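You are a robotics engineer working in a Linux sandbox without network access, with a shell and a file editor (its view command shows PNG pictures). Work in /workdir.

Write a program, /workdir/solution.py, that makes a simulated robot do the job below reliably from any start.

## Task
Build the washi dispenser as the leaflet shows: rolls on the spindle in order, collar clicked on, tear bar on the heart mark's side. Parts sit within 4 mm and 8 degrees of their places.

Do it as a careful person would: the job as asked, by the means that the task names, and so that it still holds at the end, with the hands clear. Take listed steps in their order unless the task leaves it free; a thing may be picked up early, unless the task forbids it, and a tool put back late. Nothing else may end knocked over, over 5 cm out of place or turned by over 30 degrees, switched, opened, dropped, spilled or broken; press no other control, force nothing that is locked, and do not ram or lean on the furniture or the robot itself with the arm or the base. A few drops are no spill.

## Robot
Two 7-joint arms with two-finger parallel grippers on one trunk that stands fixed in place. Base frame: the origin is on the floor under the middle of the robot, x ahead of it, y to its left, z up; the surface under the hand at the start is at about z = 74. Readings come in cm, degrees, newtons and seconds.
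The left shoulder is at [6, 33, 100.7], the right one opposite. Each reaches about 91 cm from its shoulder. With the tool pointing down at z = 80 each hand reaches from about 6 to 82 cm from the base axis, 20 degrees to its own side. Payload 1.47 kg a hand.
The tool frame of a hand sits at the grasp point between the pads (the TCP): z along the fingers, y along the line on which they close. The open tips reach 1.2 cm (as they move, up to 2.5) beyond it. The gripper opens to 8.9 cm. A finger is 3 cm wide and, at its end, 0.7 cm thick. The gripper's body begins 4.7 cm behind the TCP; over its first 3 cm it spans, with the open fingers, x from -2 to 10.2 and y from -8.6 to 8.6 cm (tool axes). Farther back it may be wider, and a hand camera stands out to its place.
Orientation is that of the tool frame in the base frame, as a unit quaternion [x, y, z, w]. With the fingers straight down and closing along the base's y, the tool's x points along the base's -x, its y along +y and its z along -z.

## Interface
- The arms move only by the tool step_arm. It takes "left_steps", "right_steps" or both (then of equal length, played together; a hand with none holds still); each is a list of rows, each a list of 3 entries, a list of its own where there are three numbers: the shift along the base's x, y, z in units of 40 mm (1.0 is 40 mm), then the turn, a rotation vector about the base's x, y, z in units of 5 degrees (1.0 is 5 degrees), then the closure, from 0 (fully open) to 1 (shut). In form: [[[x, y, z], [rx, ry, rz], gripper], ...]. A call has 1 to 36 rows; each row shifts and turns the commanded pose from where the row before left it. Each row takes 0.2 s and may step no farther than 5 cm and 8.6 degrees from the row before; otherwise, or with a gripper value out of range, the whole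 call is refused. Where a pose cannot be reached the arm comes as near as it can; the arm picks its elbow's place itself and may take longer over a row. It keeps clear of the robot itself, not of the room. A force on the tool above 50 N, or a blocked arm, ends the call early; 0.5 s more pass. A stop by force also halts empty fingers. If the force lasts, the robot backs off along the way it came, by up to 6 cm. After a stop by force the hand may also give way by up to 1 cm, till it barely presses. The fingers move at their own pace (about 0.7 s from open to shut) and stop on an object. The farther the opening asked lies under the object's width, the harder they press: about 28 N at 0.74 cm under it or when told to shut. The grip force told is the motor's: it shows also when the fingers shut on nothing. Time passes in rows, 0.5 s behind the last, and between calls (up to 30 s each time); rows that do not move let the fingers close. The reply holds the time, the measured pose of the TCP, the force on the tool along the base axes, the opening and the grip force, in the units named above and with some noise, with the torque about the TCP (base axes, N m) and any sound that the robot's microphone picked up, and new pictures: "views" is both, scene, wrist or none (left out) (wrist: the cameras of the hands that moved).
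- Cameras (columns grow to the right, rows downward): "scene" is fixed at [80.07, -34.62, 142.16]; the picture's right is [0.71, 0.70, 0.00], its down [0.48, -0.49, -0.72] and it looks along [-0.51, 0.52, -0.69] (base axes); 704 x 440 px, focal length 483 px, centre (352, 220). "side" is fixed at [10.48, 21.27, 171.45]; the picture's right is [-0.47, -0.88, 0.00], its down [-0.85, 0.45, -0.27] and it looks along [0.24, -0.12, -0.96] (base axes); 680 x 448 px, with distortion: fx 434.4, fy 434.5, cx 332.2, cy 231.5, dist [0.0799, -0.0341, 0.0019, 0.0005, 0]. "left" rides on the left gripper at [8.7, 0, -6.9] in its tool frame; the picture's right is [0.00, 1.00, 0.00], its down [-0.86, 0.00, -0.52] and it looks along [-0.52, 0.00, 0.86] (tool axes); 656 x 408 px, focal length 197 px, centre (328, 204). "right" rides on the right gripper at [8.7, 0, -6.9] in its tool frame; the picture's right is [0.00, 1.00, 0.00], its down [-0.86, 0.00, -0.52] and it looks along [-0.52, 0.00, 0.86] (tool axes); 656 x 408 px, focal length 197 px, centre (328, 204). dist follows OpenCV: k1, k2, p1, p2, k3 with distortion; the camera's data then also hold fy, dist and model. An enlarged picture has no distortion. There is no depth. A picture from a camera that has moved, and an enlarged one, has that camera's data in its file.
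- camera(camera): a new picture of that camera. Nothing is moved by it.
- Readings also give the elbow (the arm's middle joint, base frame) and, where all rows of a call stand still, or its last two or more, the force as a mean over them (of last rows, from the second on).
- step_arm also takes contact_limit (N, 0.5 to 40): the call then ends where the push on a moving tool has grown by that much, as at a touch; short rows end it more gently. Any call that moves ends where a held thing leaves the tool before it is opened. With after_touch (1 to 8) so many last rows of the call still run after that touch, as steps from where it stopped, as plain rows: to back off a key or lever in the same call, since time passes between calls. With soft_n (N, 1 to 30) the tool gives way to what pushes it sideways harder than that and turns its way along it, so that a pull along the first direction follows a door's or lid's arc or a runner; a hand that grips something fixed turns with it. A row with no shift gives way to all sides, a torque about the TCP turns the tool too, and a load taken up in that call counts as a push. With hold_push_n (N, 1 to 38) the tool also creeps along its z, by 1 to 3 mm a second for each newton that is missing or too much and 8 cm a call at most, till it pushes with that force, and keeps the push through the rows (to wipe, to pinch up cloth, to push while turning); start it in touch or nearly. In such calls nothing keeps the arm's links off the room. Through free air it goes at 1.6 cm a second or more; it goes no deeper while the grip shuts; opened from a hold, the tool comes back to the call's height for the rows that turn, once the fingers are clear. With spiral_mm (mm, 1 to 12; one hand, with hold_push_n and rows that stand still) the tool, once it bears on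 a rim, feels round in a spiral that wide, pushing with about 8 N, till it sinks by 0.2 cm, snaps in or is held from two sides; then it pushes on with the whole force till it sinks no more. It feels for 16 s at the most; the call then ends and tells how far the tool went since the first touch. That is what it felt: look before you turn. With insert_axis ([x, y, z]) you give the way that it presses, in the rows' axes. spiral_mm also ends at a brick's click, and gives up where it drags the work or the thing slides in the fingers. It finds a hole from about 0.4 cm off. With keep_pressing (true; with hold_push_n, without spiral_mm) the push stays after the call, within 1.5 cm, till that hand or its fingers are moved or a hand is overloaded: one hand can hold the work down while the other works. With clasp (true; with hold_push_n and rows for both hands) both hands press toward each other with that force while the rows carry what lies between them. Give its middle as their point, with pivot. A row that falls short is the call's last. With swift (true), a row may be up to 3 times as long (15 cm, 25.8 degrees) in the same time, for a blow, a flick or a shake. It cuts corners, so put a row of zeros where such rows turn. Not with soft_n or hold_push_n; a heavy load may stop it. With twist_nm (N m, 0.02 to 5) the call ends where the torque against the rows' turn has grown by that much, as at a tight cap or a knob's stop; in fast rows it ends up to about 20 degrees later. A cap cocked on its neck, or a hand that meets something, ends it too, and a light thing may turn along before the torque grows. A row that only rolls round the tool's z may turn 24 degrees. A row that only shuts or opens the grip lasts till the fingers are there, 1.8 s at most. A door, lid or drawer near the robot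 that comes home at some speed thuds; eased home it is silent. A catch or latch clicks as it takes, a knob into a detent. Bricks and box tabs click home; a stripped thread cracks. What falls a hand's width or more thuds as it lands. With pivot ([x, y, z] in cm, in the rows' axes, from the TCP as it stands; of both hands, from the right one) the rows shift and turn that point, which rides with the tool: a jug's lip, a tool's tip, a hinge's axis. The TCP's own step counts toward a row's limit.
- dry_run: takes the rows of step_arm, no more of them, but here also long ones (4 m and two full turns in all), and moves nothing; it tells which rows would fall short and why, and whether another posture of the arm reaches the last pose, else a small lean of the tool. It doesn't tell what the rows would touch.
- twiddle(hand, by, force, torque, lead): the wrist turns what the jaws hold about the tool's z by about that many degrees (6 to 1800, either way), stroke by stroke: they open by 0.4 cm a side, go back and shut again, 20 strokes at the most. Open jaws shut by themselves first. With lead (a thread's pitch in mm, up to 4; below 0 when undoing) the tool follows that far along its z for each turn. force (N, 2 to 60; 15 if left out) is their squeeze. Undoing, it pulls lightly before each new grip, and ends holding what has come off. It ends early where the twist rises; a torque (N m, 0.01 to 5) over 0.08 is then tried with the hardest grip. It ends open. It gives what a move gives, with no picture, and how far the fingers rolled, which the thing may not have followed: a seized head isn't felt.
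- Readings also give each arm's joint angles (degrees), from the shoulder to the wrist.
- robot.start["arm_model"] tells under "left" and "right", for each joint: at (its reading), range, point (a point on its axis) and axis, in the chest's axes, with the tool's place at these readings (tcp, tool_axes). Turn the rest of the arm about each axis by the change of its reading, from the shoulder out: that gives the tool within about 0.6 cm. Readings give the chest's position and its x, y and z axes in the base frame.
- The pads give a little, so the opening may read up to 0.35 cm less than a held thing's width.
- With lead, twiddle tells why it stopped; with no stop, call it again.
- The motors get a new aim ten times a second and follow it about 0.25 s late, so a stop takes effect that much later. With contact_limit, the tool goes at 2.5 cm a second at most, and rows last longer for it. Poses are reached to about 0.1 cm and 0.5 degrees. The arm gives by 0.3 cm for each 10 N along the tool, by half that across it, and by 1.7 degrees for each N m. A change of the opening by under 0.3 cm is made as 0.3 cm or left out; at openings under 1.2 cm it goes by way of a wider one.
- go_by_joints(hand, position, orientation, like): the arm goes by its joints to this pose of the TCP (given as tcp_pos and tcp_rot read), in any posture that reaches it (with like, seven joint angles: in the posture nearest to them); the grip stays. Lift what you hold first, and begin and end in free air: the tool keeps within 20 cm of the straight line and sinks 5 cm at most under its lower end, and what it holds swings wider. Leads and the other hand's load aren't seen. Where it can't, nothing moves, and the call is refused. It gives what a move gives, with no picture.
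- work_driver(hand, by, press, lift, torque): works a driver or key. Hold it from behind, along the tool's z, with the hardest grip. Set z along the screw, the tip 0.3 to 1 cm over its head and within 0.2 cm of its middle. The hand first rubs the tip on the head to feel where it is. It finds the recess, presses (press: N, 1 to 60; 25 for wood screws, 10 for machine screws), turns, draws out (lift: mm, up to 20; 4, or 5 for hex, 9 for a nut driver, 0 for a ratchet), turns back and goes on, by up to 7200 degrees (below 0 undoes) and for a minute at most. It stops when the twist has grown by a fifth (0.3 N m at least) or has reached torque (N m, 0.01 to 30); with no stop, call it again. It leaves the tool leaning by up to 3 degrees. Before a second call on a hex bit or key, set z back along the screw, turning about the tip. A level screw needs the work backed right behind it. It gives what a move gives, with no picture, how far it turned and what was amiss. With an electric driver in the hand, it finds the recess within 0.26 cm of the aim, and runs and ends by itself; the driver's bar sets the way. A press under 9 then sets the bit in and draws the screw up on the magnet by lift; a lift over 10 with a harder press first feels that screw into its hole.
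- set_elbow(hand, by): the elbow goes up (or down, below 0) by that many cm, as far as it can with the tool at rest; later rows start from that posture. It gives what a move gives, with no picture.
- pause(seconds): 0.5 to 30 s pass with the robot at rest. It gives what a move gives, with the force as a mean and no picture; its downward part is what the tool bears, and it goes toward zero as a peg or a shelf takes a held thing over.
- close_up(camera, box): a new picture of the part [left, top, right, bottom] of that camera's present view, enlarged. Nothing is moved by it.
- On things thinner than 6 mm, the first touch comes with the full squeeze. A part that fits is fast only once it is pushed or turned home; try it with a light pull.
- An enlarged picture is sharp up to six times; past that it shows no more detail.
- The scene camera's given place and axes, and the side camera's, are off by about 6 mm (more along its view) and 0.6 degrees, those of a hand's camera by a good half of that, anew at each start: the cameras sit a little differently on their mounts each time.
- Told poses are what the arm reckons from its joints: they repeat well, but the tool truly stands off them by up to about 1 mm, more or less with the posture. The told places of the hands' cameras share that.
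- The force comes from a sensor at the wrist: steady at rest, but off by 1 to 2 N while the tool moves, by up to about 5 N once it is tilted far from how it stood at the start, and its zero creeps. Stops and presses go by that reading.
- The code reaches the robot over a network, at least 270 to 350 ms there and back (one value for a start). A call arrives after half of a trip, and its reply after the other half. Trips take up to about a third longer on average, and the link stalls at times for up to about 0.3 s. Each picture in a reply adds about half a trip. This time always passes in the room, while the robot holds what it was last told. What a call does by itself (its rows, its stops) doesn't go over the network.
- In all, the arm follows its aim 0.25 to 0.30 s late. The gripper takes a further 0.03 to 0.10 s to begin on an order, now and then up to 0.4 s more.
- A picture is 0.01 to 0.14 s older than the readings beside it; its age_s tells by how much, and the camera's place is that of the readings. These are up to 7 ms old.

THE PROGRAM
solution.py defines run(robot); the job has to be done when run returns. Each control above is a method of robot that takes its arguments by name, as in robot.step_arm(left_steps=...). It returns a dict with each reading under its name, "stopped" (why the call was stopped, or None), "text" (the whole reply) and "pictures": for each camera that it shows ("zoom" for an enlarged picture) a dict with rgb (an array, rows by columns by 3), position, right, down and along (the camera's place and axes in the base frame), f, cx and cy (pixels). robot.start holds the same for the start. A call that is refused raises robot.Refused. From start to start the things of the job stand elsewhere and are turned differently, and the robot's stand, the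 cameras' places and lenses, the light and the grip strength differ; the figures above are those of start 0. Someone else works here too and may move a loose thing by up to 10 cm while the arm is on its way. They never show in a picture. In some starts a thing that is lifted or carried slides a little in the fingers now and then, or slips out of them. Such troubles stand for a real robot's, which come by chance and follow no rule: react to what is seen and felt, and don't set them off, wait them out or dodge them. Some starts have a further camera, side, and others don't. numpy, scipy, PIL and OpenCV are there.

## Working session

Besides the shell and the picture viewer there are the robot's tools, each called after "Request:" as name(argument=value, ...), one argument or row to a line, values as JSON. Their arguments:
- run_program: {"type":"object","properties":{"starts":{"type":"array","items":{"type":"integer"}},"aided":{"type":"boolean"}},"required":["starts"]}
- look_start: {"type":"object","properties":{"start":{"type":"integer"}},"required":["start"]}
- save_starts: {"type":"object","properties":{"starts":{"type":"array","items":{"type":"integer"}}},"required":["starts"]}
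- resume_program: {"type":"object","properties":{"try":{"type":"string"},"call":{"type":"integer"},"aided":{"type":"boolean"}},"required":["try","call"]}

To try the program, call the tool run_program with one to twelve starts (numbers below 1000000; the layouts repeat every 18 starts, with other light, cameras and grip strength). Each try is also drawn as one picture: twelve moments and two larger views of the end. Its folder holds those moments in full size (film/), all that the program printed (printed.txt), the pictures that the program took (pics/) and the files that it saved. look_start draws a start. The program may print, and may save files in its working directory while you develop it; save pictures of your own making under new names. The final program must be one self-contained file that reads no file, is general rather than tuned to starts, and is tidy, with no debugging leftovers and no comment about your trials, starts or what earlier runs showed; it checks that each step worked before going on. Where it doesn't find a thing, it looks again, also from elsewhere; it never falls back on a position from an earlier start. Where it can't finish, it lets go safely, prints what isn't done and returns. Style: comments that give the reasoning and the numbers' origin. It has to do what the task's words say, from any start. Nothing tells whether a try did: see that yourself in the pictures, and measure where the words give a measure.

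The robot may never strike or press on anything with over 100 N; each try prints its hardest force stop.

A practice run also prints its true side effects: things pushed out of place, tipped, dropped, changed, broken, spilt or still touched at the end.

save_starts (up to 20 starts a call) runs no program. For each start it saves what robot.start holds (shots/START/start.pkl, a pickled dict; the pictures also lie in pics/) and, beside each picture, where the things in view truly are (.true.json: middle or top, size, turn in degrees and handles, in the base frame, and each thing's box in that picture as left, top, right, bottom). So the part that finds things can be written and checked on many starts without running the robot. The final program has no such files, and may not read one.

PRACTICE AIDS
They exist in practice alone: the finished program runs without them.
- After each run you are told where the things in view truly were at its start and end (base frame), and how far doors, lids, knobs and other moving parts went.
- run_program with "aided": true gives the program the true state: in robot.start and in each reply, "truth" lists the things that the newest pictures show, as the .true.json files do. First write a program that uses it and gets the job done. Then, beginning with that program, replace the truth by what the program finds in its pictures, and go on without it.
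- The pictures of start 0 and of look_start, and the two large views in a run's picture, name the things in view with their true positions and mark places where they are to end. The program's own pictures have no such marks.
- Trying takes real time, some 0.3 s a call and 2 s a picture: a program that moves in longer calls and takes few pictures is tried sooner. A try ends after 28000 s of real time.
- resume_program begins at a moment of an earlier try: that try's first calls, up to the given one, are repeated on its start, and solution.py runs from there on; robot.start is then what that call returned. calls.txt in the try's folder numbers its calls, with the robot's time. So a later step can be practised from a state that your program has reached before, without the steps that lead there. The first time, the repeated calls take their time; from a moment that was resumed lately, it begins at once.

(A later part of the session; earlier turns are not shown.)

```bash
cd /workdir; cat dev/tail.py; cat dev/lg.sh dev/ctx.sh; cat runs/021_start341/log.txt | cut -c1-220 | head -120
```

```text
# ---- dev only
import pickle,time,os,re,traceback
np.set_printoptions(precision=2,suppress=True,linewidth=200)
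_L=open('log.txt','w'); _N=[0]; _T=[0]; _t0=time.time(); _REC=[]
def log(*a): print(f'[{_T[0]:.0f}s #{_N[0]}]',*a,file=_L,flush=True)
class Proxy:
    def __init__(s,r): s._r=r; s.start=r.start; s.Refused=r.Refused
    def __getattr__(s,n):
        f=getattr(s._r,n)
        def g(**k):
            _N[0]+=1; r=f(**k); _T[0]=r.get('time',_T[0])
            t=r['text']
            if n in('step_arm','go_by_joints','pause'):
                x=[l for l in t.split('\n') if not re.match(r'(time|left_|right_|chest|left joints|right joints|stopped in row \d+ \(\w+ hand\): the force on the tool changed)',l) and l.strip()]
                if x: log('  TEXT',n,x)
            if n=='close_up': s.last=r['pictures']['zoom']
            return r
        return g
def _overlay(view,items,others=(),text=''):
    im=np.uint8(view.rgb[:,:,::-1]).copy()
    for sh,T in items:
        for u in view.trace(sh,T,[o for o in others if o[0] is not sh]+[o for o in items if o[0] is not sh])[1]: cv2.circle(im,tuple(int(a) for a in np.round(u*8)),6,(0,255,0),-1,shift=3)
    cv2.putText(im,text,(4,400),0,.55,(0,0,255),2)
    return im
def wrap(cls,name):
    def deco(f):
        old=getattr(cls,name); setattr(cls,name,lambda s,*a,**k:f(old,s,*a,**k))
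    return deco
@wrap(Arm,'line')
def _(old,s,T,*a,**k):
    r=old(s,T,*a,**k); log('  line',s.side,T[:3,3],'err',s.tool[:3,3]-T[:3,3],rotvec(s.tool[:3,:3]@T[:3,:3].T),'F',s.reply[s.side+'_ft_force'],'w',s.width,str(s.reply['stopped'] or '')[:18]); return r
@wrap(Arm,'swing_to')
def _(old,s,q,*a,**k):
    r=old(s,q,*a,**k); log('  swing',s.side,s.tool[:3,3],np.degrees(s.joints).round(),'dq',np.degrees(np.abs(s.joints-q).max()).round(1)); return r
@wrap(Arm,'open_to')
def _(old,s,w):
    r=old(s,w); log('  open',s.side,round(w,2),'->',s.width,s.reply[s.side+'_gripper_force'],'F',s.reply[s.side+'_ft_force']); return r
_V=[]
@wrap(Workplace,'look')
def _(old,s,arm,*a,**k):
    v=old(s,arm,*a,**k); v.n=_N[0]; v.rec=dict(pic={**s.robot.last,'rgb':cv2.imencode('.jpg',s.robot.last['rgb'],[1,97])[1]},side=arm.side,mount=arm.mount,tools={x.side:(x.tool,x.width) for x in s.arms}); _V.append(v); del _V[:-3]; return v
@wrap(Survey,'examine')
def _(old,s,arm,part,guess,*a,**k):
    f,v=old(s,arm,part,guess,*a,**k)
    log('examine',part.name,round(f.score,2),f.count,f.pose[:3,3],f.pose[:3,2],'d',np.array(apart(f.pose,guess)))
    cv2.imwrite(f'o{v.n:03d}_{part.name.split()[0]}.jpg',_overlay(v,[(part.shape,f.pose)],s.screens_of(part),f'{v.n} {part.name} {f.score:.2f}'))
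    _REC.append(dict(what='examine',name=part.name,n=v.n,view=v.rec,pose=f.pose,guess=guess,score=f.score))
    return f,v
@wrap(Job,'sight')
def _(old,s,joint,V,*x):
    p0,h0=joint.part.pose,joint.host.pose; held=[a.side for a in s.arms if a.load is joint.part]
    a,b=old(s,joint,V,*x)
    g=joint.part.kind.nearest(a.pose,b.pose@joint.place)
    log('sight' if held else 'CONFIRM',joint.part.name,len(V),round(a.score,2),a.count,a.change,'| host',round(b.score,2),b.count,b.change,'| obs',[(v.pose-v.told@v.rec['mount'])[:3,3] for v in V][1:],'' if held else ('ERR',(a.pose-g)[:3,3],round(apart(a.pose,g)[1],1)))
    for v in V: cv2.imwrite(f'o{v.n:03d}_{"sight" if held else "conf"}.jpg',_overlay(v,[(a.shape,a.pose),(joint.host.shape,b.pose)],s.screens_of(joint.host,joint.part),f'{v.n} {joint.part.name} {a.score:.2f} {b.score:.2f}'))
    _REC.append(dict(what='sight',held=held,name=joint.part.name,hostname=joint.host.name,n=V[0].n,views=[v.rec for v in V],pose=a.pose,host=b.pose,guess=p0,hostguess=h0,place=joint.place,score=(a.score,b.score)))
    return a,b
@wrap(Planner,'plan_pick')
def _(old,s,joint,*a,**k):
    t=time.time(); r=old(s,joint,*a,**k)
    if r is None: log('PLAN none',joint.part.name,joint.part.pose[:3,3],rotvec(joint.part.pose),f'{time.time()-t:.1f}s'); return r
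    g=r[2]
    log('PLAN',joint.part.name,r[0].side,np.degrees(r[1]).round(),'w',g.width,'G',g.tool[:3,3],g.tool[:3,2],'open',r[4],f'{time.time()-t:.1f}s'); return r
@wrap(Job,'lower')
def _(old,s,arm,joint,goal,height):
    r=old(s,arm,joint,goal,height); log('LOWER',joint.part.name,r,'height',height,'off',arm.tool[:3,3]-goal[:3,3]); return r
@wrap(Survey,'calibrate')
def _(old,s,arm):
    r=old(s,arm); log('CAL',arm.side,arm.mount[:3,3],rotvec(arm.mount),s.base.pose[:3,3]); return r
_rc=roll_colour
def roll_colour(view,T):
    k=_rc(view,T)
    face = np.sign(T[:3, 2] @ (view.eye - T[:3, 3])) * ROLL_H / 2; t = np.linspace(0, 2 * np.pi, 60)
    core, tape = (carry(T, np.c_[r * np.cos(t), r * np.sin(t), face + 0 * t]) for r in (1.625, 1.9))
    log('colour',list(ROLL_COLOURS)[k],np.median(view.colours(tape)/(view.colours(core)+1),axis=0),np.median(view.colours(core),axis=0)); return k
@wrap(Job,'insist')
def _(old,s,action):
    log('STEP',action.args[0].part.name if hasattr(action,'args') else action.__name__); return old(s,action)
@wrap(Arm,'rows')
def _(old,s,rows,**k):
    r=old(s,rows,**k)
    if 'hold_push_n' in k: log('  push',k,s.tool[:3,3],s.reply[s.side+'_ft_force'])
    return r
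_ti=Trouble.__init__
def _init(s,*a): log('TROUBLE',*a); _ti(s,*a)
Trouble.__init__=_init
_run=run
def run(robot):
    try: _run(Proxy(robot))
    except Exception: log(traceback.format_exc()); print(traceback.format_exc()[-500:])
    finally:
        pickle.dump(_REC,open('rec.pkl','wb')); log('END real',round(time.time()-_t0))
@wrap(Planner,'plan_handover')
def _(old,s,giver,joint,*a):
    t=time.time(); r=old(s,giver,joint,*a)
    log('PLANH',joint.part.name,giver.side,round(r[0],1),*(() if r[1] is None else (giver.kin.forward(r[1])[0][:3,3],r[3].tool[:3,3],r[3].tool[:3,2])),f'{time.time()-t:.1f}s'); return r
@wrap(Survey,'proposals')
def _(old,s,kind,tiles):
    r=old(s,kind,tiles); name=[p.name for p in s.missing() if p.kind is kind][0]
    log('proposals',name,[(round(float(a),2),T[:3,3].round().astype(int).tolist()) for a,T in r[:6]])
    _REC.append(dict(what='tiles',name=name,n=tiles[0][0].n,tiles=[(v.rec,p) for v,p in tiles],things=[(t.name,t.pose) for t in s.things])); return r
@wrap(Survey,'recognise')
def _(old,s,arm,part,guess):
    T,v=old(s,arm,part,guess)
    if T is not None:
        log('RECOG',part.name,T[:3,3],T[:3,2],T[:3,1]); cv2.imwrite(f'r{v.n:03d}_{part.name.split()[0]}.jpg',_overlay(v,[(part.shape,T)],s.screens_of(part),f'{v.n} {part.name}'))
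    return T,v
@wrap(Survey,'verify')
def _(old,s,part,eye):
    T=part.pose; old(s,part,eye); log('VERIFY',part.name,T[:3,3],'REFUTED' if part.pose is None else np.array(apart(T,part.pose)))
@wrap(Planner,'plan_drag')
def _(old,s,part,w):
    t=time.time(); r=old(s,part,w); log('PLAND',part.name,*((r[0].side,r[2][:3,3],r[3]) if r else ()),f'{time.time()-t:.1f}s'); return r
#!/bin/bash
# lg.sh run pattern
grep -E "$2" runs/$1/log.txt | sed -E -e 's/array\(//g' -e 's/ +/ /g' -e 's/\[ /[/g' -e 's/ \]/]/g' -e 's/([^0-9])0\.([0-9])/\1.\2/g' | cut -c1-${3:-210}
#!/bin/bash
# ctx.sh run pattern before after [width]
grep -v "TEXT [a-z_]* \['stops so far[^']*'\]$" runs/$1/log.txt | grep -m1 -B$3 -A$4 -E "$2" | sed -E -e 's/array\(//g' -e 's/ +/ /g' -e 's/\[ /[/g' -e 's/ \]/]/g' -e 's/([^0-9])0\.([0-9])/\1.\2/g' -e "s/'stops so far[^']*',? ?//" | cut -c1-${5:-220}
[0s #0] STEP survey
[7s #1]   swing right [ 51.44  -8.6  112.34] [  81.   17.  -66.   80.   16.   92. -163.] dq 5.1
[12s #2]   swing right [ 31.98 -32.99 109.69] [  1. -42.  -0. 131.  -0.  91.   0.] dq 0.6
[16s #3]   swing left [42.85  5.95 96.95] [ 32.  -3.   5. 120.  -0.  62.  57.] dq 5.2
[18s #5]   swing left [46.35  9.61 96.62] [ 25.   1.  -1. 116.  15.  66.  73.] dq 0.8
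[22s #7]   swing left [43.87  6.67 96.99] [ 28.  -4.   6. 122.   2.  58. 163.] dq 6.3
[29s #9]   swing left [41.61  3.38 96.63] [ 35.   0.  11. 118. -15.  65. -77.] dq 10.8
[31s #11]   swing left [44.09  5.91 96.98] [ 30.   1.   7. 115.  -4.  66. -56.] dq 6.6
[31s #12] CAL left [-0.03  0.13  0.35] [-0.14 -0.04  0.16] [44.18  7.01 77.  ]
[34s #13]   swing left [ 31.92  32.99 109.73] [  0. -42.  -0. 131.   0.  91.   0.] dq 0.3
[37s #14]   swing right [42.91  6.57 96.99] [ 45.  13.   2. 101.  -1.  66.  28.] dq 2.2
[39s #16]   swing right [47.22 11.26 94.45] [46. 28.  1. 82. -1. 70. -8.] dq 1.1
[43s #18]   swing right [43.89  7.35 97.04] [ 47.  16.   1.  96.  -4.  69. -80.] dq 1.0
[46s #20]   swing right [40.35  6.41 96.64] [  45.    3.    7.  117.  -12.   51. -131.] dq 7.2
[52s #22]   swing right [44.34  6.6  97.04] [45. 15. -1. 98.  4. 67. 98.] dq 1.1
[52s #23] CAL right [ 0.41  0.13 -0.41] [-0.05  0.07  0.06] [44.08  6.9  77.  ]
[57s #24]   swing right [ 31.97 -33.04 109.68] [  0. -42.   0. 131.  -0.  91.   0.] dq 0.1
[59s #25]   swing left [ 48.64   7.1  108.34] [ 28.  -5.   2. 106.   3.  68. -16.] dq 2.0
[62s #27]   swing left [ 48.69   7.58 108.35] [ 28.  -5.   1. 106.   3.  68. -17.] dq 1.6
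[62s #28] examine first cheek 0.66 290 [46.21 26.55 76.69] [-0. -0.  1.] d [0.06 0.2 ]
[62s #28] RECOG first cheek [46.22 26.51 76.75] [-0. -0.  1.] [ 1. -0.  0.]
[62s #29] examine second cheek 0.67 317 [40.25 26.49 76.77] [-0.  0.  1.] d [0.07 0.15]
[62s #29] RECOG second cheek [40.24 26.5  76.75] [-0.  0.  1.] [ 1. -0.  0.]
[62s #30] examine tear bar 0.76 277 [55.75 26.28 76.16] [-0.01 -0.01  1.  ] d [0.42 0.82]
[62s #30] RECOG tear bar [55.73 26.08 76.5 ] [-0.01 -0.01  1.  ] [-1.    0.   -0.01]
[62s #34] proposals pink roll [(0.64, [54, -4, 76]), (0.58, [46, -14, 76]), (0.55, [38, -9, 75]), (0.53, [55, 6, 76]), (0.49, [36, -19, 76]), (0.32, [60, -8, 76])]
[62s #35] examine pink roll 0.93 241 [53.48 -3.54 75.85] [ 0. -0.  1.] d [0.15 0.13]
[62s #35] RECOG pink roll [53.48 -3.56 75.75] [ 0. -0.  1.] [0. 1. 0.]
[62s #35] colour black [0.29 0.3  0.32] [179.08 170.46 155.42]
[62s #36] examine pink roll 0.87 241 [ 45.86 -14.55  75.72] [-0.  0.  1.] d [0.07 0.18]
[62s #36] RECOG pink roll [ 45.86 -14.54  75.74] [-0.  0.  1.] [ 0.  1. -0.]
[62s #36] colour teal [0.25 0.63 0.64] [178.71 170.88 155.67]
[62s #37] examine pink roll 0.89 241 [38.38 -8.92 75.74] [-0. -0.  1.] d [1.11 0.21]
[62s #37] RECOG pink roll [38.38 -8.92 75.76] [-0. -0.  1.] [-0.  1.  0.]
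[62s #37] colour orange [0.94 0.58 0.26] [167.61 155.14 139.9 ]
[62s #38] examine pink roll 0.91 223 [54.72  6.03 75.78] [-0.04 -0.13  0.99] d [0.12 7.75]
[62s #38] RECOG pink roll [54.71  6.01 76.02] [-0.04 -0.13  0.99] [-0.    0.99  0.13]
[62s #38] colour purple [0.54 0.44 0.76] [191.   181.   169.16]
[62s #39] examine pink roll 0.86 241 [ 35.77 -19.31  75.75] [-0. -0.  1.] d [0.15 0.15]
[62s #39] RECOG pink roll [ 35.77 -19.31  75.75] [-0. -0.  1.] [-0.  1.  0.]
[62s #39] colour pink [0.94 0.57 0.71] [147.14 136.85 123.24]
[62s #39] proposals collar [(0.61, [61, -8, 75]), (0.53, [46, -15, 75]), (0.52, [55, 6, 76]), (0.49, [38, -9, 75]), (0.42, [53, -3, 78]), (0.42, [35, -20, 75])]
[62s #40] examine collar 0.69 231 [60.49 -8.2  75.54] [-0.  0.  1.] d [1.   0.24]
[62s #40] RECOG collar [60.48 -8.19 75.6 ] [-0.  0.  1.] [ 0.  1. -0.]
[62s #40] proposals spindle [(0.3, [54, 5, 83]), (0.28, [54, -3, 83]), (0.22, [59, 33, 76]), (0.18, [46, -13, 83]), (0.16, [45, 1, 79]), (0.13, [39, -8, 84])]
[62s #41] examine spindle 0.39 236 [54.55  5.77 82.65] [0.   0.01 1.  ] d [0.42 0.33]
[62s #42] examine spindle 0.29 235 [53.67 -3.21 83.09] [ 0.03 -0.04  1.  ] d [0.69 2.77]
[62s #43] examine spindle 0.64 271 [59.36 32.86 76.77] [-0.83  0.55 -0.06] d [0.42 1.72]
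[62s #43] RECOG spindle [59.37 32.9  76.7 ] [-0.83  0.55 -0.06] [-0.55 -0.84  0.  ]
[96s #44]   swing left [ 31.97  33.06 109.62] [ -0. -42.  -0. 131.   0.  91.  -0.] dq 0.2
[99s #45]   swing right [48.14 -0.4  95.78] [ 43.   9.   2. 110. -22.  58. -94.] dq 2.0
[99s #46] examine black roll 0.92 241 [53.39 -3.71 75.76] [0. 0. 1.] d [0.18 0.3 ]
[99s #46] RECOG black roll [53.4  -3.72 75.75] [0. 0. 1.] [-0.  1. -0.]
[99s #46] VERIFY black roll [53.48 -3.56 75.75] [0.18 0.3 ]
[102s #47]   swing right [ 40.53 -11.42  95.8 ] [ 40. -16.   0. 138. -22.  53. -97.] dq 0.5
[102s #48] examine teal roll 0.86 241 [ 45.78 -14.7   75.76] [-0.  0.  1.] d [0.18 0.18]
[102s #48] RECOG teal roll [ 45.79 -14.71  75.75] [-0.  0.  1.] [ 0.  1. -0.]
[102s #48] VERIFY teal roll [ 45.86 -14.54  75.74] [0.18 0.18]
[105s #49]   swing right [33.04 -5.69 95.84] [ 53. -18.   2. 138. -22.  59. -84.] dq 1.1
[105s #50] examine orange roll 0.89 241 [38.29 -9.1  75.78] [0. 0. 1.] d [0.21 0.31]
[105s #50] RECOG orange roll [38.31 -9.11 75.75] [0. 0. 1.] [ 0.  1. -0.]
[105s #50] VERIFY orange roll [38.38 -8.92 75.76] [0.21 0.31]
[108s #51]   swing right [48.54  6.13 96.03] [  49.   12.   -2.  107.  -18.   49. -123.] dq 2.1
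[108s #52] examine purple roll 0.87 241 [54.57  5.79 75.77] [0. 0. 1.] d [0.36 7.76]
[108s #52] RECOG purple roll [54.6   5.79 75.74] [0. 0. 1.] [-0.  1. -0.]
[108s #52] VERIFY purple roll [54.71  6.01 76.02] [0.38 7.76]
[112s #53]   swing right [ 32.73 -13.99  95.8 ] [ 46. -24.   1. 142. -19.  68. -65.] dq 0.5
[112s #54] examine pink roll 0.84 241 [ 35.65 -19.5   75.81] [0. 0. 1.] d [0.23 0.35]
[112s #54] RECOG pink roll [ 35.68 -19.54  75.75] [0. 0. 1.] [-0.  1. -0.]
[112s #54] VERIFY pink roll [ 35.77 -19.31  75.75] [0.25 0.35]
[117s #55]   swing right [54.31 -8.14 95.67] [  33.    4.   -3.  119.  -14.   41. -141.] dq 2.9
[117s #56] examine collar 0.75 235 [60.39 -8.3  75.61] [-0.  0.  1.] d [0.14 0.1 ]
[117s #56] RECOG collar [60.4  -8.3  75.59] [-0.  0.  1.] [ 0.  1. -0.]
[117s #56] VERIFY collar [60.48 -8.19 75.6 ] [0.14 0.1 ]
[121s #57]   swing left [56.31 38.29 96.75] [-12.   3.  -1. 116.  22.  58.  96.] dq 0.5
[121s #58] examine spindle 0.61 241 [59.4  32.8  76.52] [-0.84  0.54 -0.04] d [0.21 1.07]
[121s #58] RECOG spindle [59.34 32.92 76.72] [-0.84  0.54 -0.04] [-0.54 -0.84  0.  ]
[121s #58] VERIFY spindle [59.37 32.9  76.7 ] [0.04 1.07]
[121s #58] STEP spindle
[121s #58] PLAN spindle left [ -27.   10.    1.  140.   79.   47. -120.] w 0.8 G [ 2.02 -0.    7.17] [-0.71  0.   -0.71] open 2.6 7.1s
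[132s #59]   swing right [ 31.96 -32.98 109.68] [ -0. -42.   0. 131.   0.  91.  -0.] dq 0.3
[138s #60]   swing left [50.35 40.63 82.28] [ -27.   10.    0.  140.   79.   48. -120.] dq 0.3
[138s #61] examine spindle 0.65 233 [59.22 32.84 76.56] [-0.84  0.54 -0.03] d [0.21 0.83]
[140s #62]   line left [51.32 39.53 81.17] err [ 0.1  -0.07 -0.05] [-0.21  0.12  0.08] F [-0.4, 0.1, -1.1] w 2.56 
[143s #63]   line left [53.36 37.34 78.52] err [ 0.14 -0.03  0.02] [-0.21  0.12  0.08] F [-0.7, 0.2, -1.1] w 2.56 
[146s #65]   open left -0.2 -> 0.8 27.5 F [-0.4, 0.1, -0.5]
[149s #66]   TEXT step_arm ['stopped in row 7 (left hand): the held thing left the tool; the commanded pose is now the measured one']
[149s #66] TROUBLE the spindle has left the fingers
[153s #69]   open left 1.3 -> 1.28 0.0 F [-0.8, -0.1, -1.3]
[156s #70]   line left [51.05 40.11 84.41] err [-0.1  -0.01  0.  ] [-0.08  0.13 -0.07] F [0.0, -0.3, -1.3] w 1.28 
[160s #71]   line left [50.95 40.1  93.41] err [-0.1   0.03 -0.05] [ 0.08 -0.13  0.07] F [-0.6, 0.0, -1.2] w 1.28 
[164s #73]   open left 8.9 -> 8.88 0.1 F [-0.4, 0.1, -1.2]
[168s #75]   swing left [ 31.95  33.   109.66] [ -0. -42.   0. 131.   0.  91.  -0.] dq 0.3
[171s #76]   swing right [ 48.74   2.45 108.4 ] [32.  6.  7. 94.  0. 69. -6.] dq 7.2
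[171s #77] examine first cheek 0.67 319 [46.02 26.32 76.78] [0. 0. 1.] d [0.28 0.35]
[171s #77] RECOG first cheek [46.01 26.33 76.75] [0. 0. 1.] [ 1.  0. -0.]
[171s #78] examine second cheek 0.68 320 [40.03 26.3  76.81] [0. 0. 1.] d [0.3  0.36]
[171s #78] RECOG second cheek [40.01 26.33 76.75] [0. 0. 1.] [ 1.  0. -0.]
[171s #79] examine tear bar 0.72 279 [55.53 26.12 75.68] [-0.    0.02  1.  ] d [0.84 1.84]
[171s #79] RECOG tear bar [55.5  25.74 76.5 ] [-0.    0.02  1.  ] [-1.  0. -0.]
[171s #80] examine pink roll 0.85 241 [ 35.63 -19.5   75.85] [0.01 0.   1.  ] d [0.12 0.22]
[171s #80] RECOG pink roll [ 35.58 -19.56  75.76] [0.01 0.   1.  ] [ 0.  1. -0.]
[171s #80] colour pink [0.94 0.58 0.72] [156.36 140.89 130.24]
[171s #81] examine teal roll 0.87 241 [ 45.7  -14.74  75.75] [0. 0. 1.] d [0.09 0.28]
[171s #81] RECOG teal roll [ 45.7  -14.74  75.75] [0. 0. 1.] [-0.  1. -0.]
[171s #81] colour teal [0.24 0.62 0.63] [153.99 147.63 136.05]
[171s #82] examine orange roll 0.88 241 [38.22 -9.11 75.84] [ 0. -0.  1.] d [0.13 0.21]
[171s #82] RECOG orange roll [38.19 -9.14 75.75] [ 0. -0.  1.] [0. 1. 0.]
[171s #82] colour orange [0.93 0.57 0.24] [144.01 130.64 117.98]
[171s #83] examine purple roll 0.89 223 [54.49  5.8  75.8 ] [ 0.03 -0.02  1.  ] d [0.12 2.04]
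[171s #83] RECOG purple roll [54.49  5.8  75.82] [ 0.03 -0.02  1.  ] [-0.    1.    0.02]
[171s #83] colour purple [0.52 0.42 0.74] [183.43 172.55 160.66]
[171s #84] examine black roll 0.93 241 [53.31 -3.7  75.82] [ 0. -0.  1.] d [0.12 0.29]
[171s #84] RECOG black roll [53.31 -3.72 75.75] [ 0. -0.  1.] [0. 1. 0.]
[171s #84] colour black [0.27 0.27 0.29] [165.   155.37 142.9 ]
[171s #85] examine collar 0.66 232 [60.32 -8.34 75.56] [0.   0.01 1.  ] d [0.09 0.62]
[171s #85] RECOG collar [60.31 -8.32 75.62] [0.   0.01 1.  ] [ 0.    1.   -0.01]
[171s #86] examine spindle 0.0 0 [59.28 33.05 79.31] [-0.84  0.54 -0.03] d [0. 0.]
[171s #87] examine spindle 0.08 230 [59.55  1.84 81.87] [-0.06 -0.03  1.  ] d [0.48 3.88]
[171s #88] examine spindle 0.04 235 [59.75  2.05 82.92] [-0.08 -0.04  1.  ] d [0.78 5.13]
```

View /workdir/runs/021_start341/film.png

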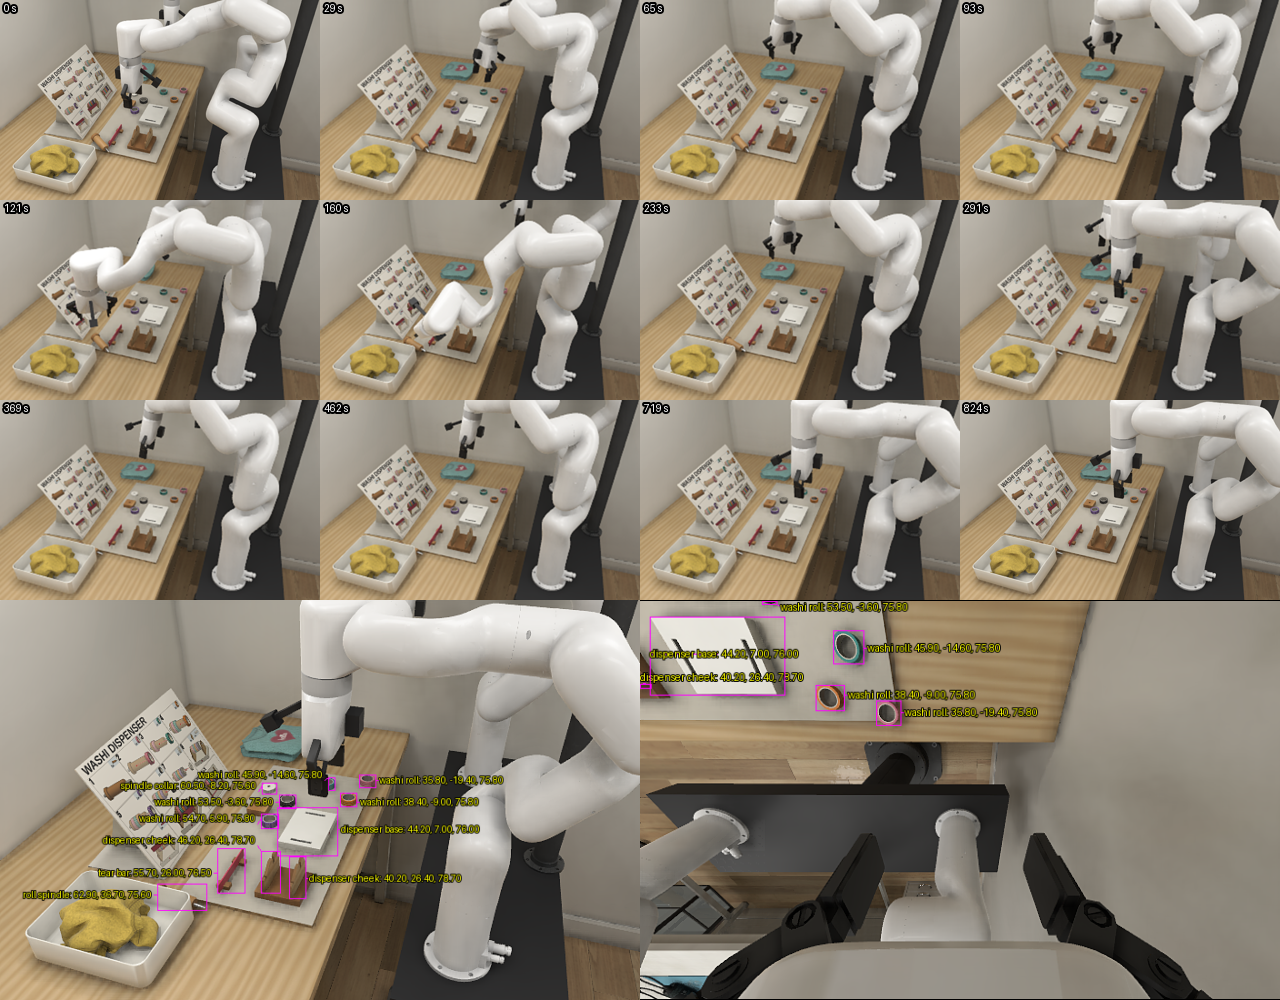

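```bash
cd /workdir && dev/lg.sh 021_start341 'PLAN|TROUBLE|spindle|open|line|swing|TEXT' 190 | sed -n '52,140p'
```

```text
[171s #89] examine spindle .1 236 [59.57 3.07 83.67] [0. .02 1.] d [1.59 1.19]
[171s #93] proposals spindle [(.52, [54, 6, 80]), (.2, [60, -8, 80]), (.16, [71, -1, 79]), (.15, [41, 33, 76]), (.14, [72, -4, 79]), (.14, [53, -3, 83])]
[171s #94] examine spindle .29 115 [54.27 6.26 80.3] [.05 .01 1.] d [.44 2.7]
[171s #95] examine spindle .05 185 [60.41 -8.43 80.31] [-.01 .03 1.] d [.2 1.89]
[171s #96] examine spindle .38 254 [71.05 -1.54 79.21] [-.02 .99 -.1] d [.77 4.78]
[171s #97] examine spindle .27 187 [40.58 32.29 76.19] [1. .05 -.08] d [.44 7.26]
[171s #98] examine spindle .35 251 [71.2 -4.02 79.21] [-.05 1. -.02] d [.84 2.77]
[207s #99] swing right [32.07 -32.97 109.7] [0. -42. 0. 131. 0. 91. -0.] dq .2
[209s #100] swing left [48.67 7.67 108.4] [29. -6. 0. 107. 4. 68. -17.] dq .5
[209s #101] examine spindle .35 277 [60.01 34.23 77.32] [-.91 .41 -.1] d [2.43 9.74]
[209s #102] examine spindle .29 217 [59.34 2.37 81.83] [-.06 -.03 1.] d [.86 3.75]
[209s #103] examine spindle .22 234 [58.55 2.34 82.84] [.03 -.03 1.] d [1.04 2.47]
[209s #104] examine spindle .22 235 [59.32 2.32 83.56] [-.05 -.03 1.] d [.81 3.48]
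[209s #108] proposals spindle [(.29, [55, 5, 83]), (.27, [54, -3, 83]), (.26, [62, 34, 76]), (.18, [46, -13, 83]), (.15, [44, 1, 79]), (.13, [46, 13, 79])]
[209s #109] examine spindle .39 233 [54.75 5.74 82.87] [.01 .01 1.] d [.29 1.01]
[209s #110] examine spindle .28 236 [53.78 -3.3 83.28] [.05 -.06 1.] d [.66 4.6]
[209s #111] examine spindle .63 284 [61.47 34.25 76.7] [-.93 .35 -.03] d [.4 1.28]
[209s #111] RECOG spindle [61.5 34.37 76.55] [-.93 .35 -.03] [-.35 -.94 -0.]
[238s #112] swing left [58.41 39.71 96.54] [-7. 8. -7. 111. 22. 59. 94.] dq 7.6
[238s #113] examine spindle .59 243 [61.5 34.36 76.36] [-.94 .34 .01] d [.19 2.99]
[238s #113] RECOG spindle [61.45 34.45 76.52] [-.94 .34 .01] [-.34 -.94 -0.]
[238s #113] VERIFY spindle [61.5 34.37 76.55] [.1 2.99]
[238s #113] PLAN spindle left [-22. 26. 0. 162. -29. -63. -23.] w .8 G [1.89 -0. 7.66] [-.57 0. -.82] open 1.6 6.0s
[247s #114] swing left [49.2 37.32 89.99] [-18. 3. -8. 165. -42. -46. -8.] dq 7.5
[249s #115] swing left [49.21 37.34 81.84] [-22. 27. -0. 162. -29. -63. -23.] dq .7
[249s #116] examine spindle .6 231 [61.38 34.24 76.5] [-.95 .32 .02] d [.23 .71]
[251s #117] line left [50.72 36.73 80.78] err [.05 -.03 .06] [.47 -0. .34] F [-.9, .5, -1.6] w 1.63 
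[254s #118] line left [53.97 36.25 78.51] err [.02 -.05 .06] [.47 -0. .34] F [-1.4, .6, -1.7] w 1.63 
[257s #120] open left -.2 -> .77 28.0 F [-1.4, .6, -1.6]
[259s #121] TEXT step_arm ['stopped in row 6 (left hand): the held thing left the tool; the commanded pose is now the measured one']
[259s #121] TROUBLE the spindle has left the fingers
[263s #124] open left 1.3 -> 1.28 .0 F [-1.2, .4, -1.8]
[266s #125] line left [49.99 36.78 83.5] err [-.06 .08 -.05] [-.05 -.01 .1] F [-.9, .7, -1.8] w 1.28 
[270s #126] line left [49.93 36.86 93.45] err [-.02 -.02 .03] [.15 -.02 -.05] F [-1.4, .6, -1.5] w 1.28 
[274s #128] open left 8.9 -> 8.83 .1 F [-1.4, .9, -1.7]
[280s #130] swing left [31.86 32.99 109.73] [0. -42. 0. 131. 0. 91. 0.] dq .5
[283s #131] swing right [48.74 2.38 108.44] [34. 6. 5. 94. 0. 69. -6.] dq 5.1
[283s #141] examine spindle .0 0 [61.4 34.29 78.61] [-.95 .32 .02] d [0. 0.]
[283s #142] examine spindle .08 218 [59.52 2.09 81.87] [-.06 .02 1.] d [.66 3.44]
[283s #143] examine spindle .06 234 [59.93 1.89 82.84] [-.05 -.03 1.] d [.83 3.32]
[283s #144] examine spindle .07 236 [59.77 2.17 83.74] [-.06 -.02 1.] d [.86 3.66]
[283s #145] examine spindle .05 236 [59.75 2.17 83.55] [-.04 -.09 .99] d [.87 5.89]
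[283s #149] proposals spindle [(.52, [54, 6, 80]), (.2, [60, -8, 80]), (.16, [41, 33, 76]), (.15, [71, -1, 79]), (.15, [53, -3, 83]), (.14, [72, -4, 79])]
[283s #150] examine spindle .55 208 [54.41 5.91 80.56] [.06 .05 1.] d [.1 4.7]
[283s #150] RECOG spindle [54.4 5.94 81.39] [.06 .05 1.] [-0. 1. -.05]
[310s #151] swing right [31.93 -33.13 109.8] [-0. -42. -0. 131. -0. 91. -0.] dq .3
[313s #152] swing left [54.37 12.05 101.37] [12. 5. 5. 106. 20. 65. 99.] dq 4.8
[313s #153] examine spindle .27 226 [54.45 6.35 81.26] [-.07 -.08 .99] d [.43 10.88]
[313s #153] VERIFY spindle [54.4 5.94 81.39] REFUTED
[318s #154] swing left [47.6 5.09 108.45] [21. -3. 15. 104. -6. 70. 38.] dq 15.3
[318s #155] examine spindle .31 262 [60.76 34.2 78.74] [-.99 .08 -.08] d [.66 15.34]
[318s #156] examine spindle .26 235 [59.42 2.64 81.96] [.01 .03 1.] d [1.13 1.87]
[318s #157] examine spindle .21 234 [60.04 2.66 82.73] [-0. .03 1.] d [1.42 1.7]
[318s #158] examine spindle .23 234 [59.89 2.69 83.76] [-.03 .03 1.] d [1.35 2.37]
[318s #159] examine spindle .23 236 [59.9 2.69 83.77] [-.03 .03 1.] d [1.36 2.49]
[318s #163] proposals spindle [(.39, [63, 36, 76]), (.38, [55, 6, 83]), (.25, [54, -2, 83]), (.19, [60, 36, 76]), (.18, [29, 3, 76]), (.18, [60, -8, 80])]
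[318s #164] examine spindle .55 260 [62.78 36.24 76.21] [-1. .08 -.05] d [.33 .22]
[318s #164] RECOG spindle [62.89 36.65 75.68] [-1. .08 -.05] [-.08 -1. 0.]
[342s #165] swing left [59.81 42.08 95.72] [-15. 12. -1. 106. 22. 59. 93.] dq 1.3
[342s #166] examine spindle .35 249 [63.02 36.63 75.42] [-1. .08 -.04] d [.29 .68]
[342s #166] VERIFY spindle [62.89 36.65 75.68] REFUTED
[347s #167] swing left [47.58 5.04 108.4] [33. -3. 4. 104. -7. 70. 38.] dq 3.3
[347s #168] examine spindle .31 262 [60.78 34.25 78.71] [-.99 .1 -.09] d [.63 14.34]
[347s #169] examine spindle .28 234 [59.35 2.64 82.24] [-.03 .03 1.] d [1.16 2.54]
[347s #170] examine spindle .21 235 [60.03 2.66 82.9] [-.01 .03 1.] d [1.41 1.72]
[347s #171] examine spindle .23 234 [59.9 2.69 83.68] [-.05 .03 1.] d [1.36 3.24]
[347s #172] examine spindle .23 236 [59.89 2.69 83.88] [-.04 .03 1.] d [1.37 2.64]
[347s #176] proposals spindle [(.39, [63, 36, 76]), (.38, [55, 6, 83]), (.26, [54, -2, 83]), (.19, [60, 36, 76]), (.18, [41, 33, 76]), (.16, [71, 23, 78])]
[347s #177] examine spindle .55 256 [62.77 36.21 76.26] [-1. .08 -.05] d [.27 .62]
[347s #177] RECOG spindle [62.89 36.64 75.7] [-1. .08 -.05] [-.08 -1. 0.]
[347s #178] examine spindle .72 147 [54.66 5.73 84.44] [-0. -.02 1.] d [1.55 1.13]
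[347s #178] RECOG spindle [54.66 5.73 84.44] [-0. -.02 1.] [-0. 1. .02]
[373s #179] swing left [54.69 11.97 104.42] [22. 5. -6. 101. 20. 70. 100.] dq 6.1
[373s #180] examine spindle .26 231 [54.68 6.33 84.44] [-.07 -.16 .98] d [.6 9.11]
[373s #180] VERIFY spindle [54.66 5.73 84.44] REFUTED
[378s #181] swing left [47.62 5.03 108.39] [31. -3. 5. 104. -7. 71. 38.] dq 5.3
[378s #182] examine spindle .27 284 [60.8 34.37 78.59] [-.97 .18 -.16] d [.61 13.49]
[378s #183] examine spindle .23 234 [59.89 2.65 81.91] [-.05 .03 1.] d [1.32 3.17]
[378s #184] examine spindle .22 234 [59.48 2.66 82.73] [.01 .03 1.] d [1.17 1.85]
[378s #185] examine spindle .23 234 [59.92 2.69 83.65] [-.03 .03 1.] d [1.37 2.07]
[378s #186] examine spindle .22 235 [59.96 2.69 83.69] [-.04 .03 1.] d [1.39 2.71]
[378s #190] proposals spindle [(.38, [55, 6, 83]), (.38, [63, 36, 76]), (.25, [54, -2, 83]), (.17, [60, 36, 76]), (.17, [41, 33, 76]), (.17, [29, 18, 76])]
[378s #191] examine spindle .73 147 [54.67 5.73 84.45] [-0. -.02 1.] d [1.57 1.13]
[378s #191] RECOG spindle [54.67 5.73 84.45] [-0. -.02 1.] [-0. 1. .02]
[402s #192] swing left [54.64 11.97 104.53] [20. 5. -4. 101. 20. 70. 100.] dq 4.2
[402s #193] examine spindle .26 231 [54.67 6.4 84.49] [-.07 -.15 .99] d [.67 8.28]
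[402s #193] VERIFY spindle [54.67 5.73 84.45] REFUTED
[407s #194] swing left [47.64 5.02 108.38] [30. -3. 7. 104. -7. 70. 38.] dq 7.0
[407s #195] examine spindle .31 262 [60.76 34.24 78.73] [-.99 .09 -.09] d [.66 14.78]
```

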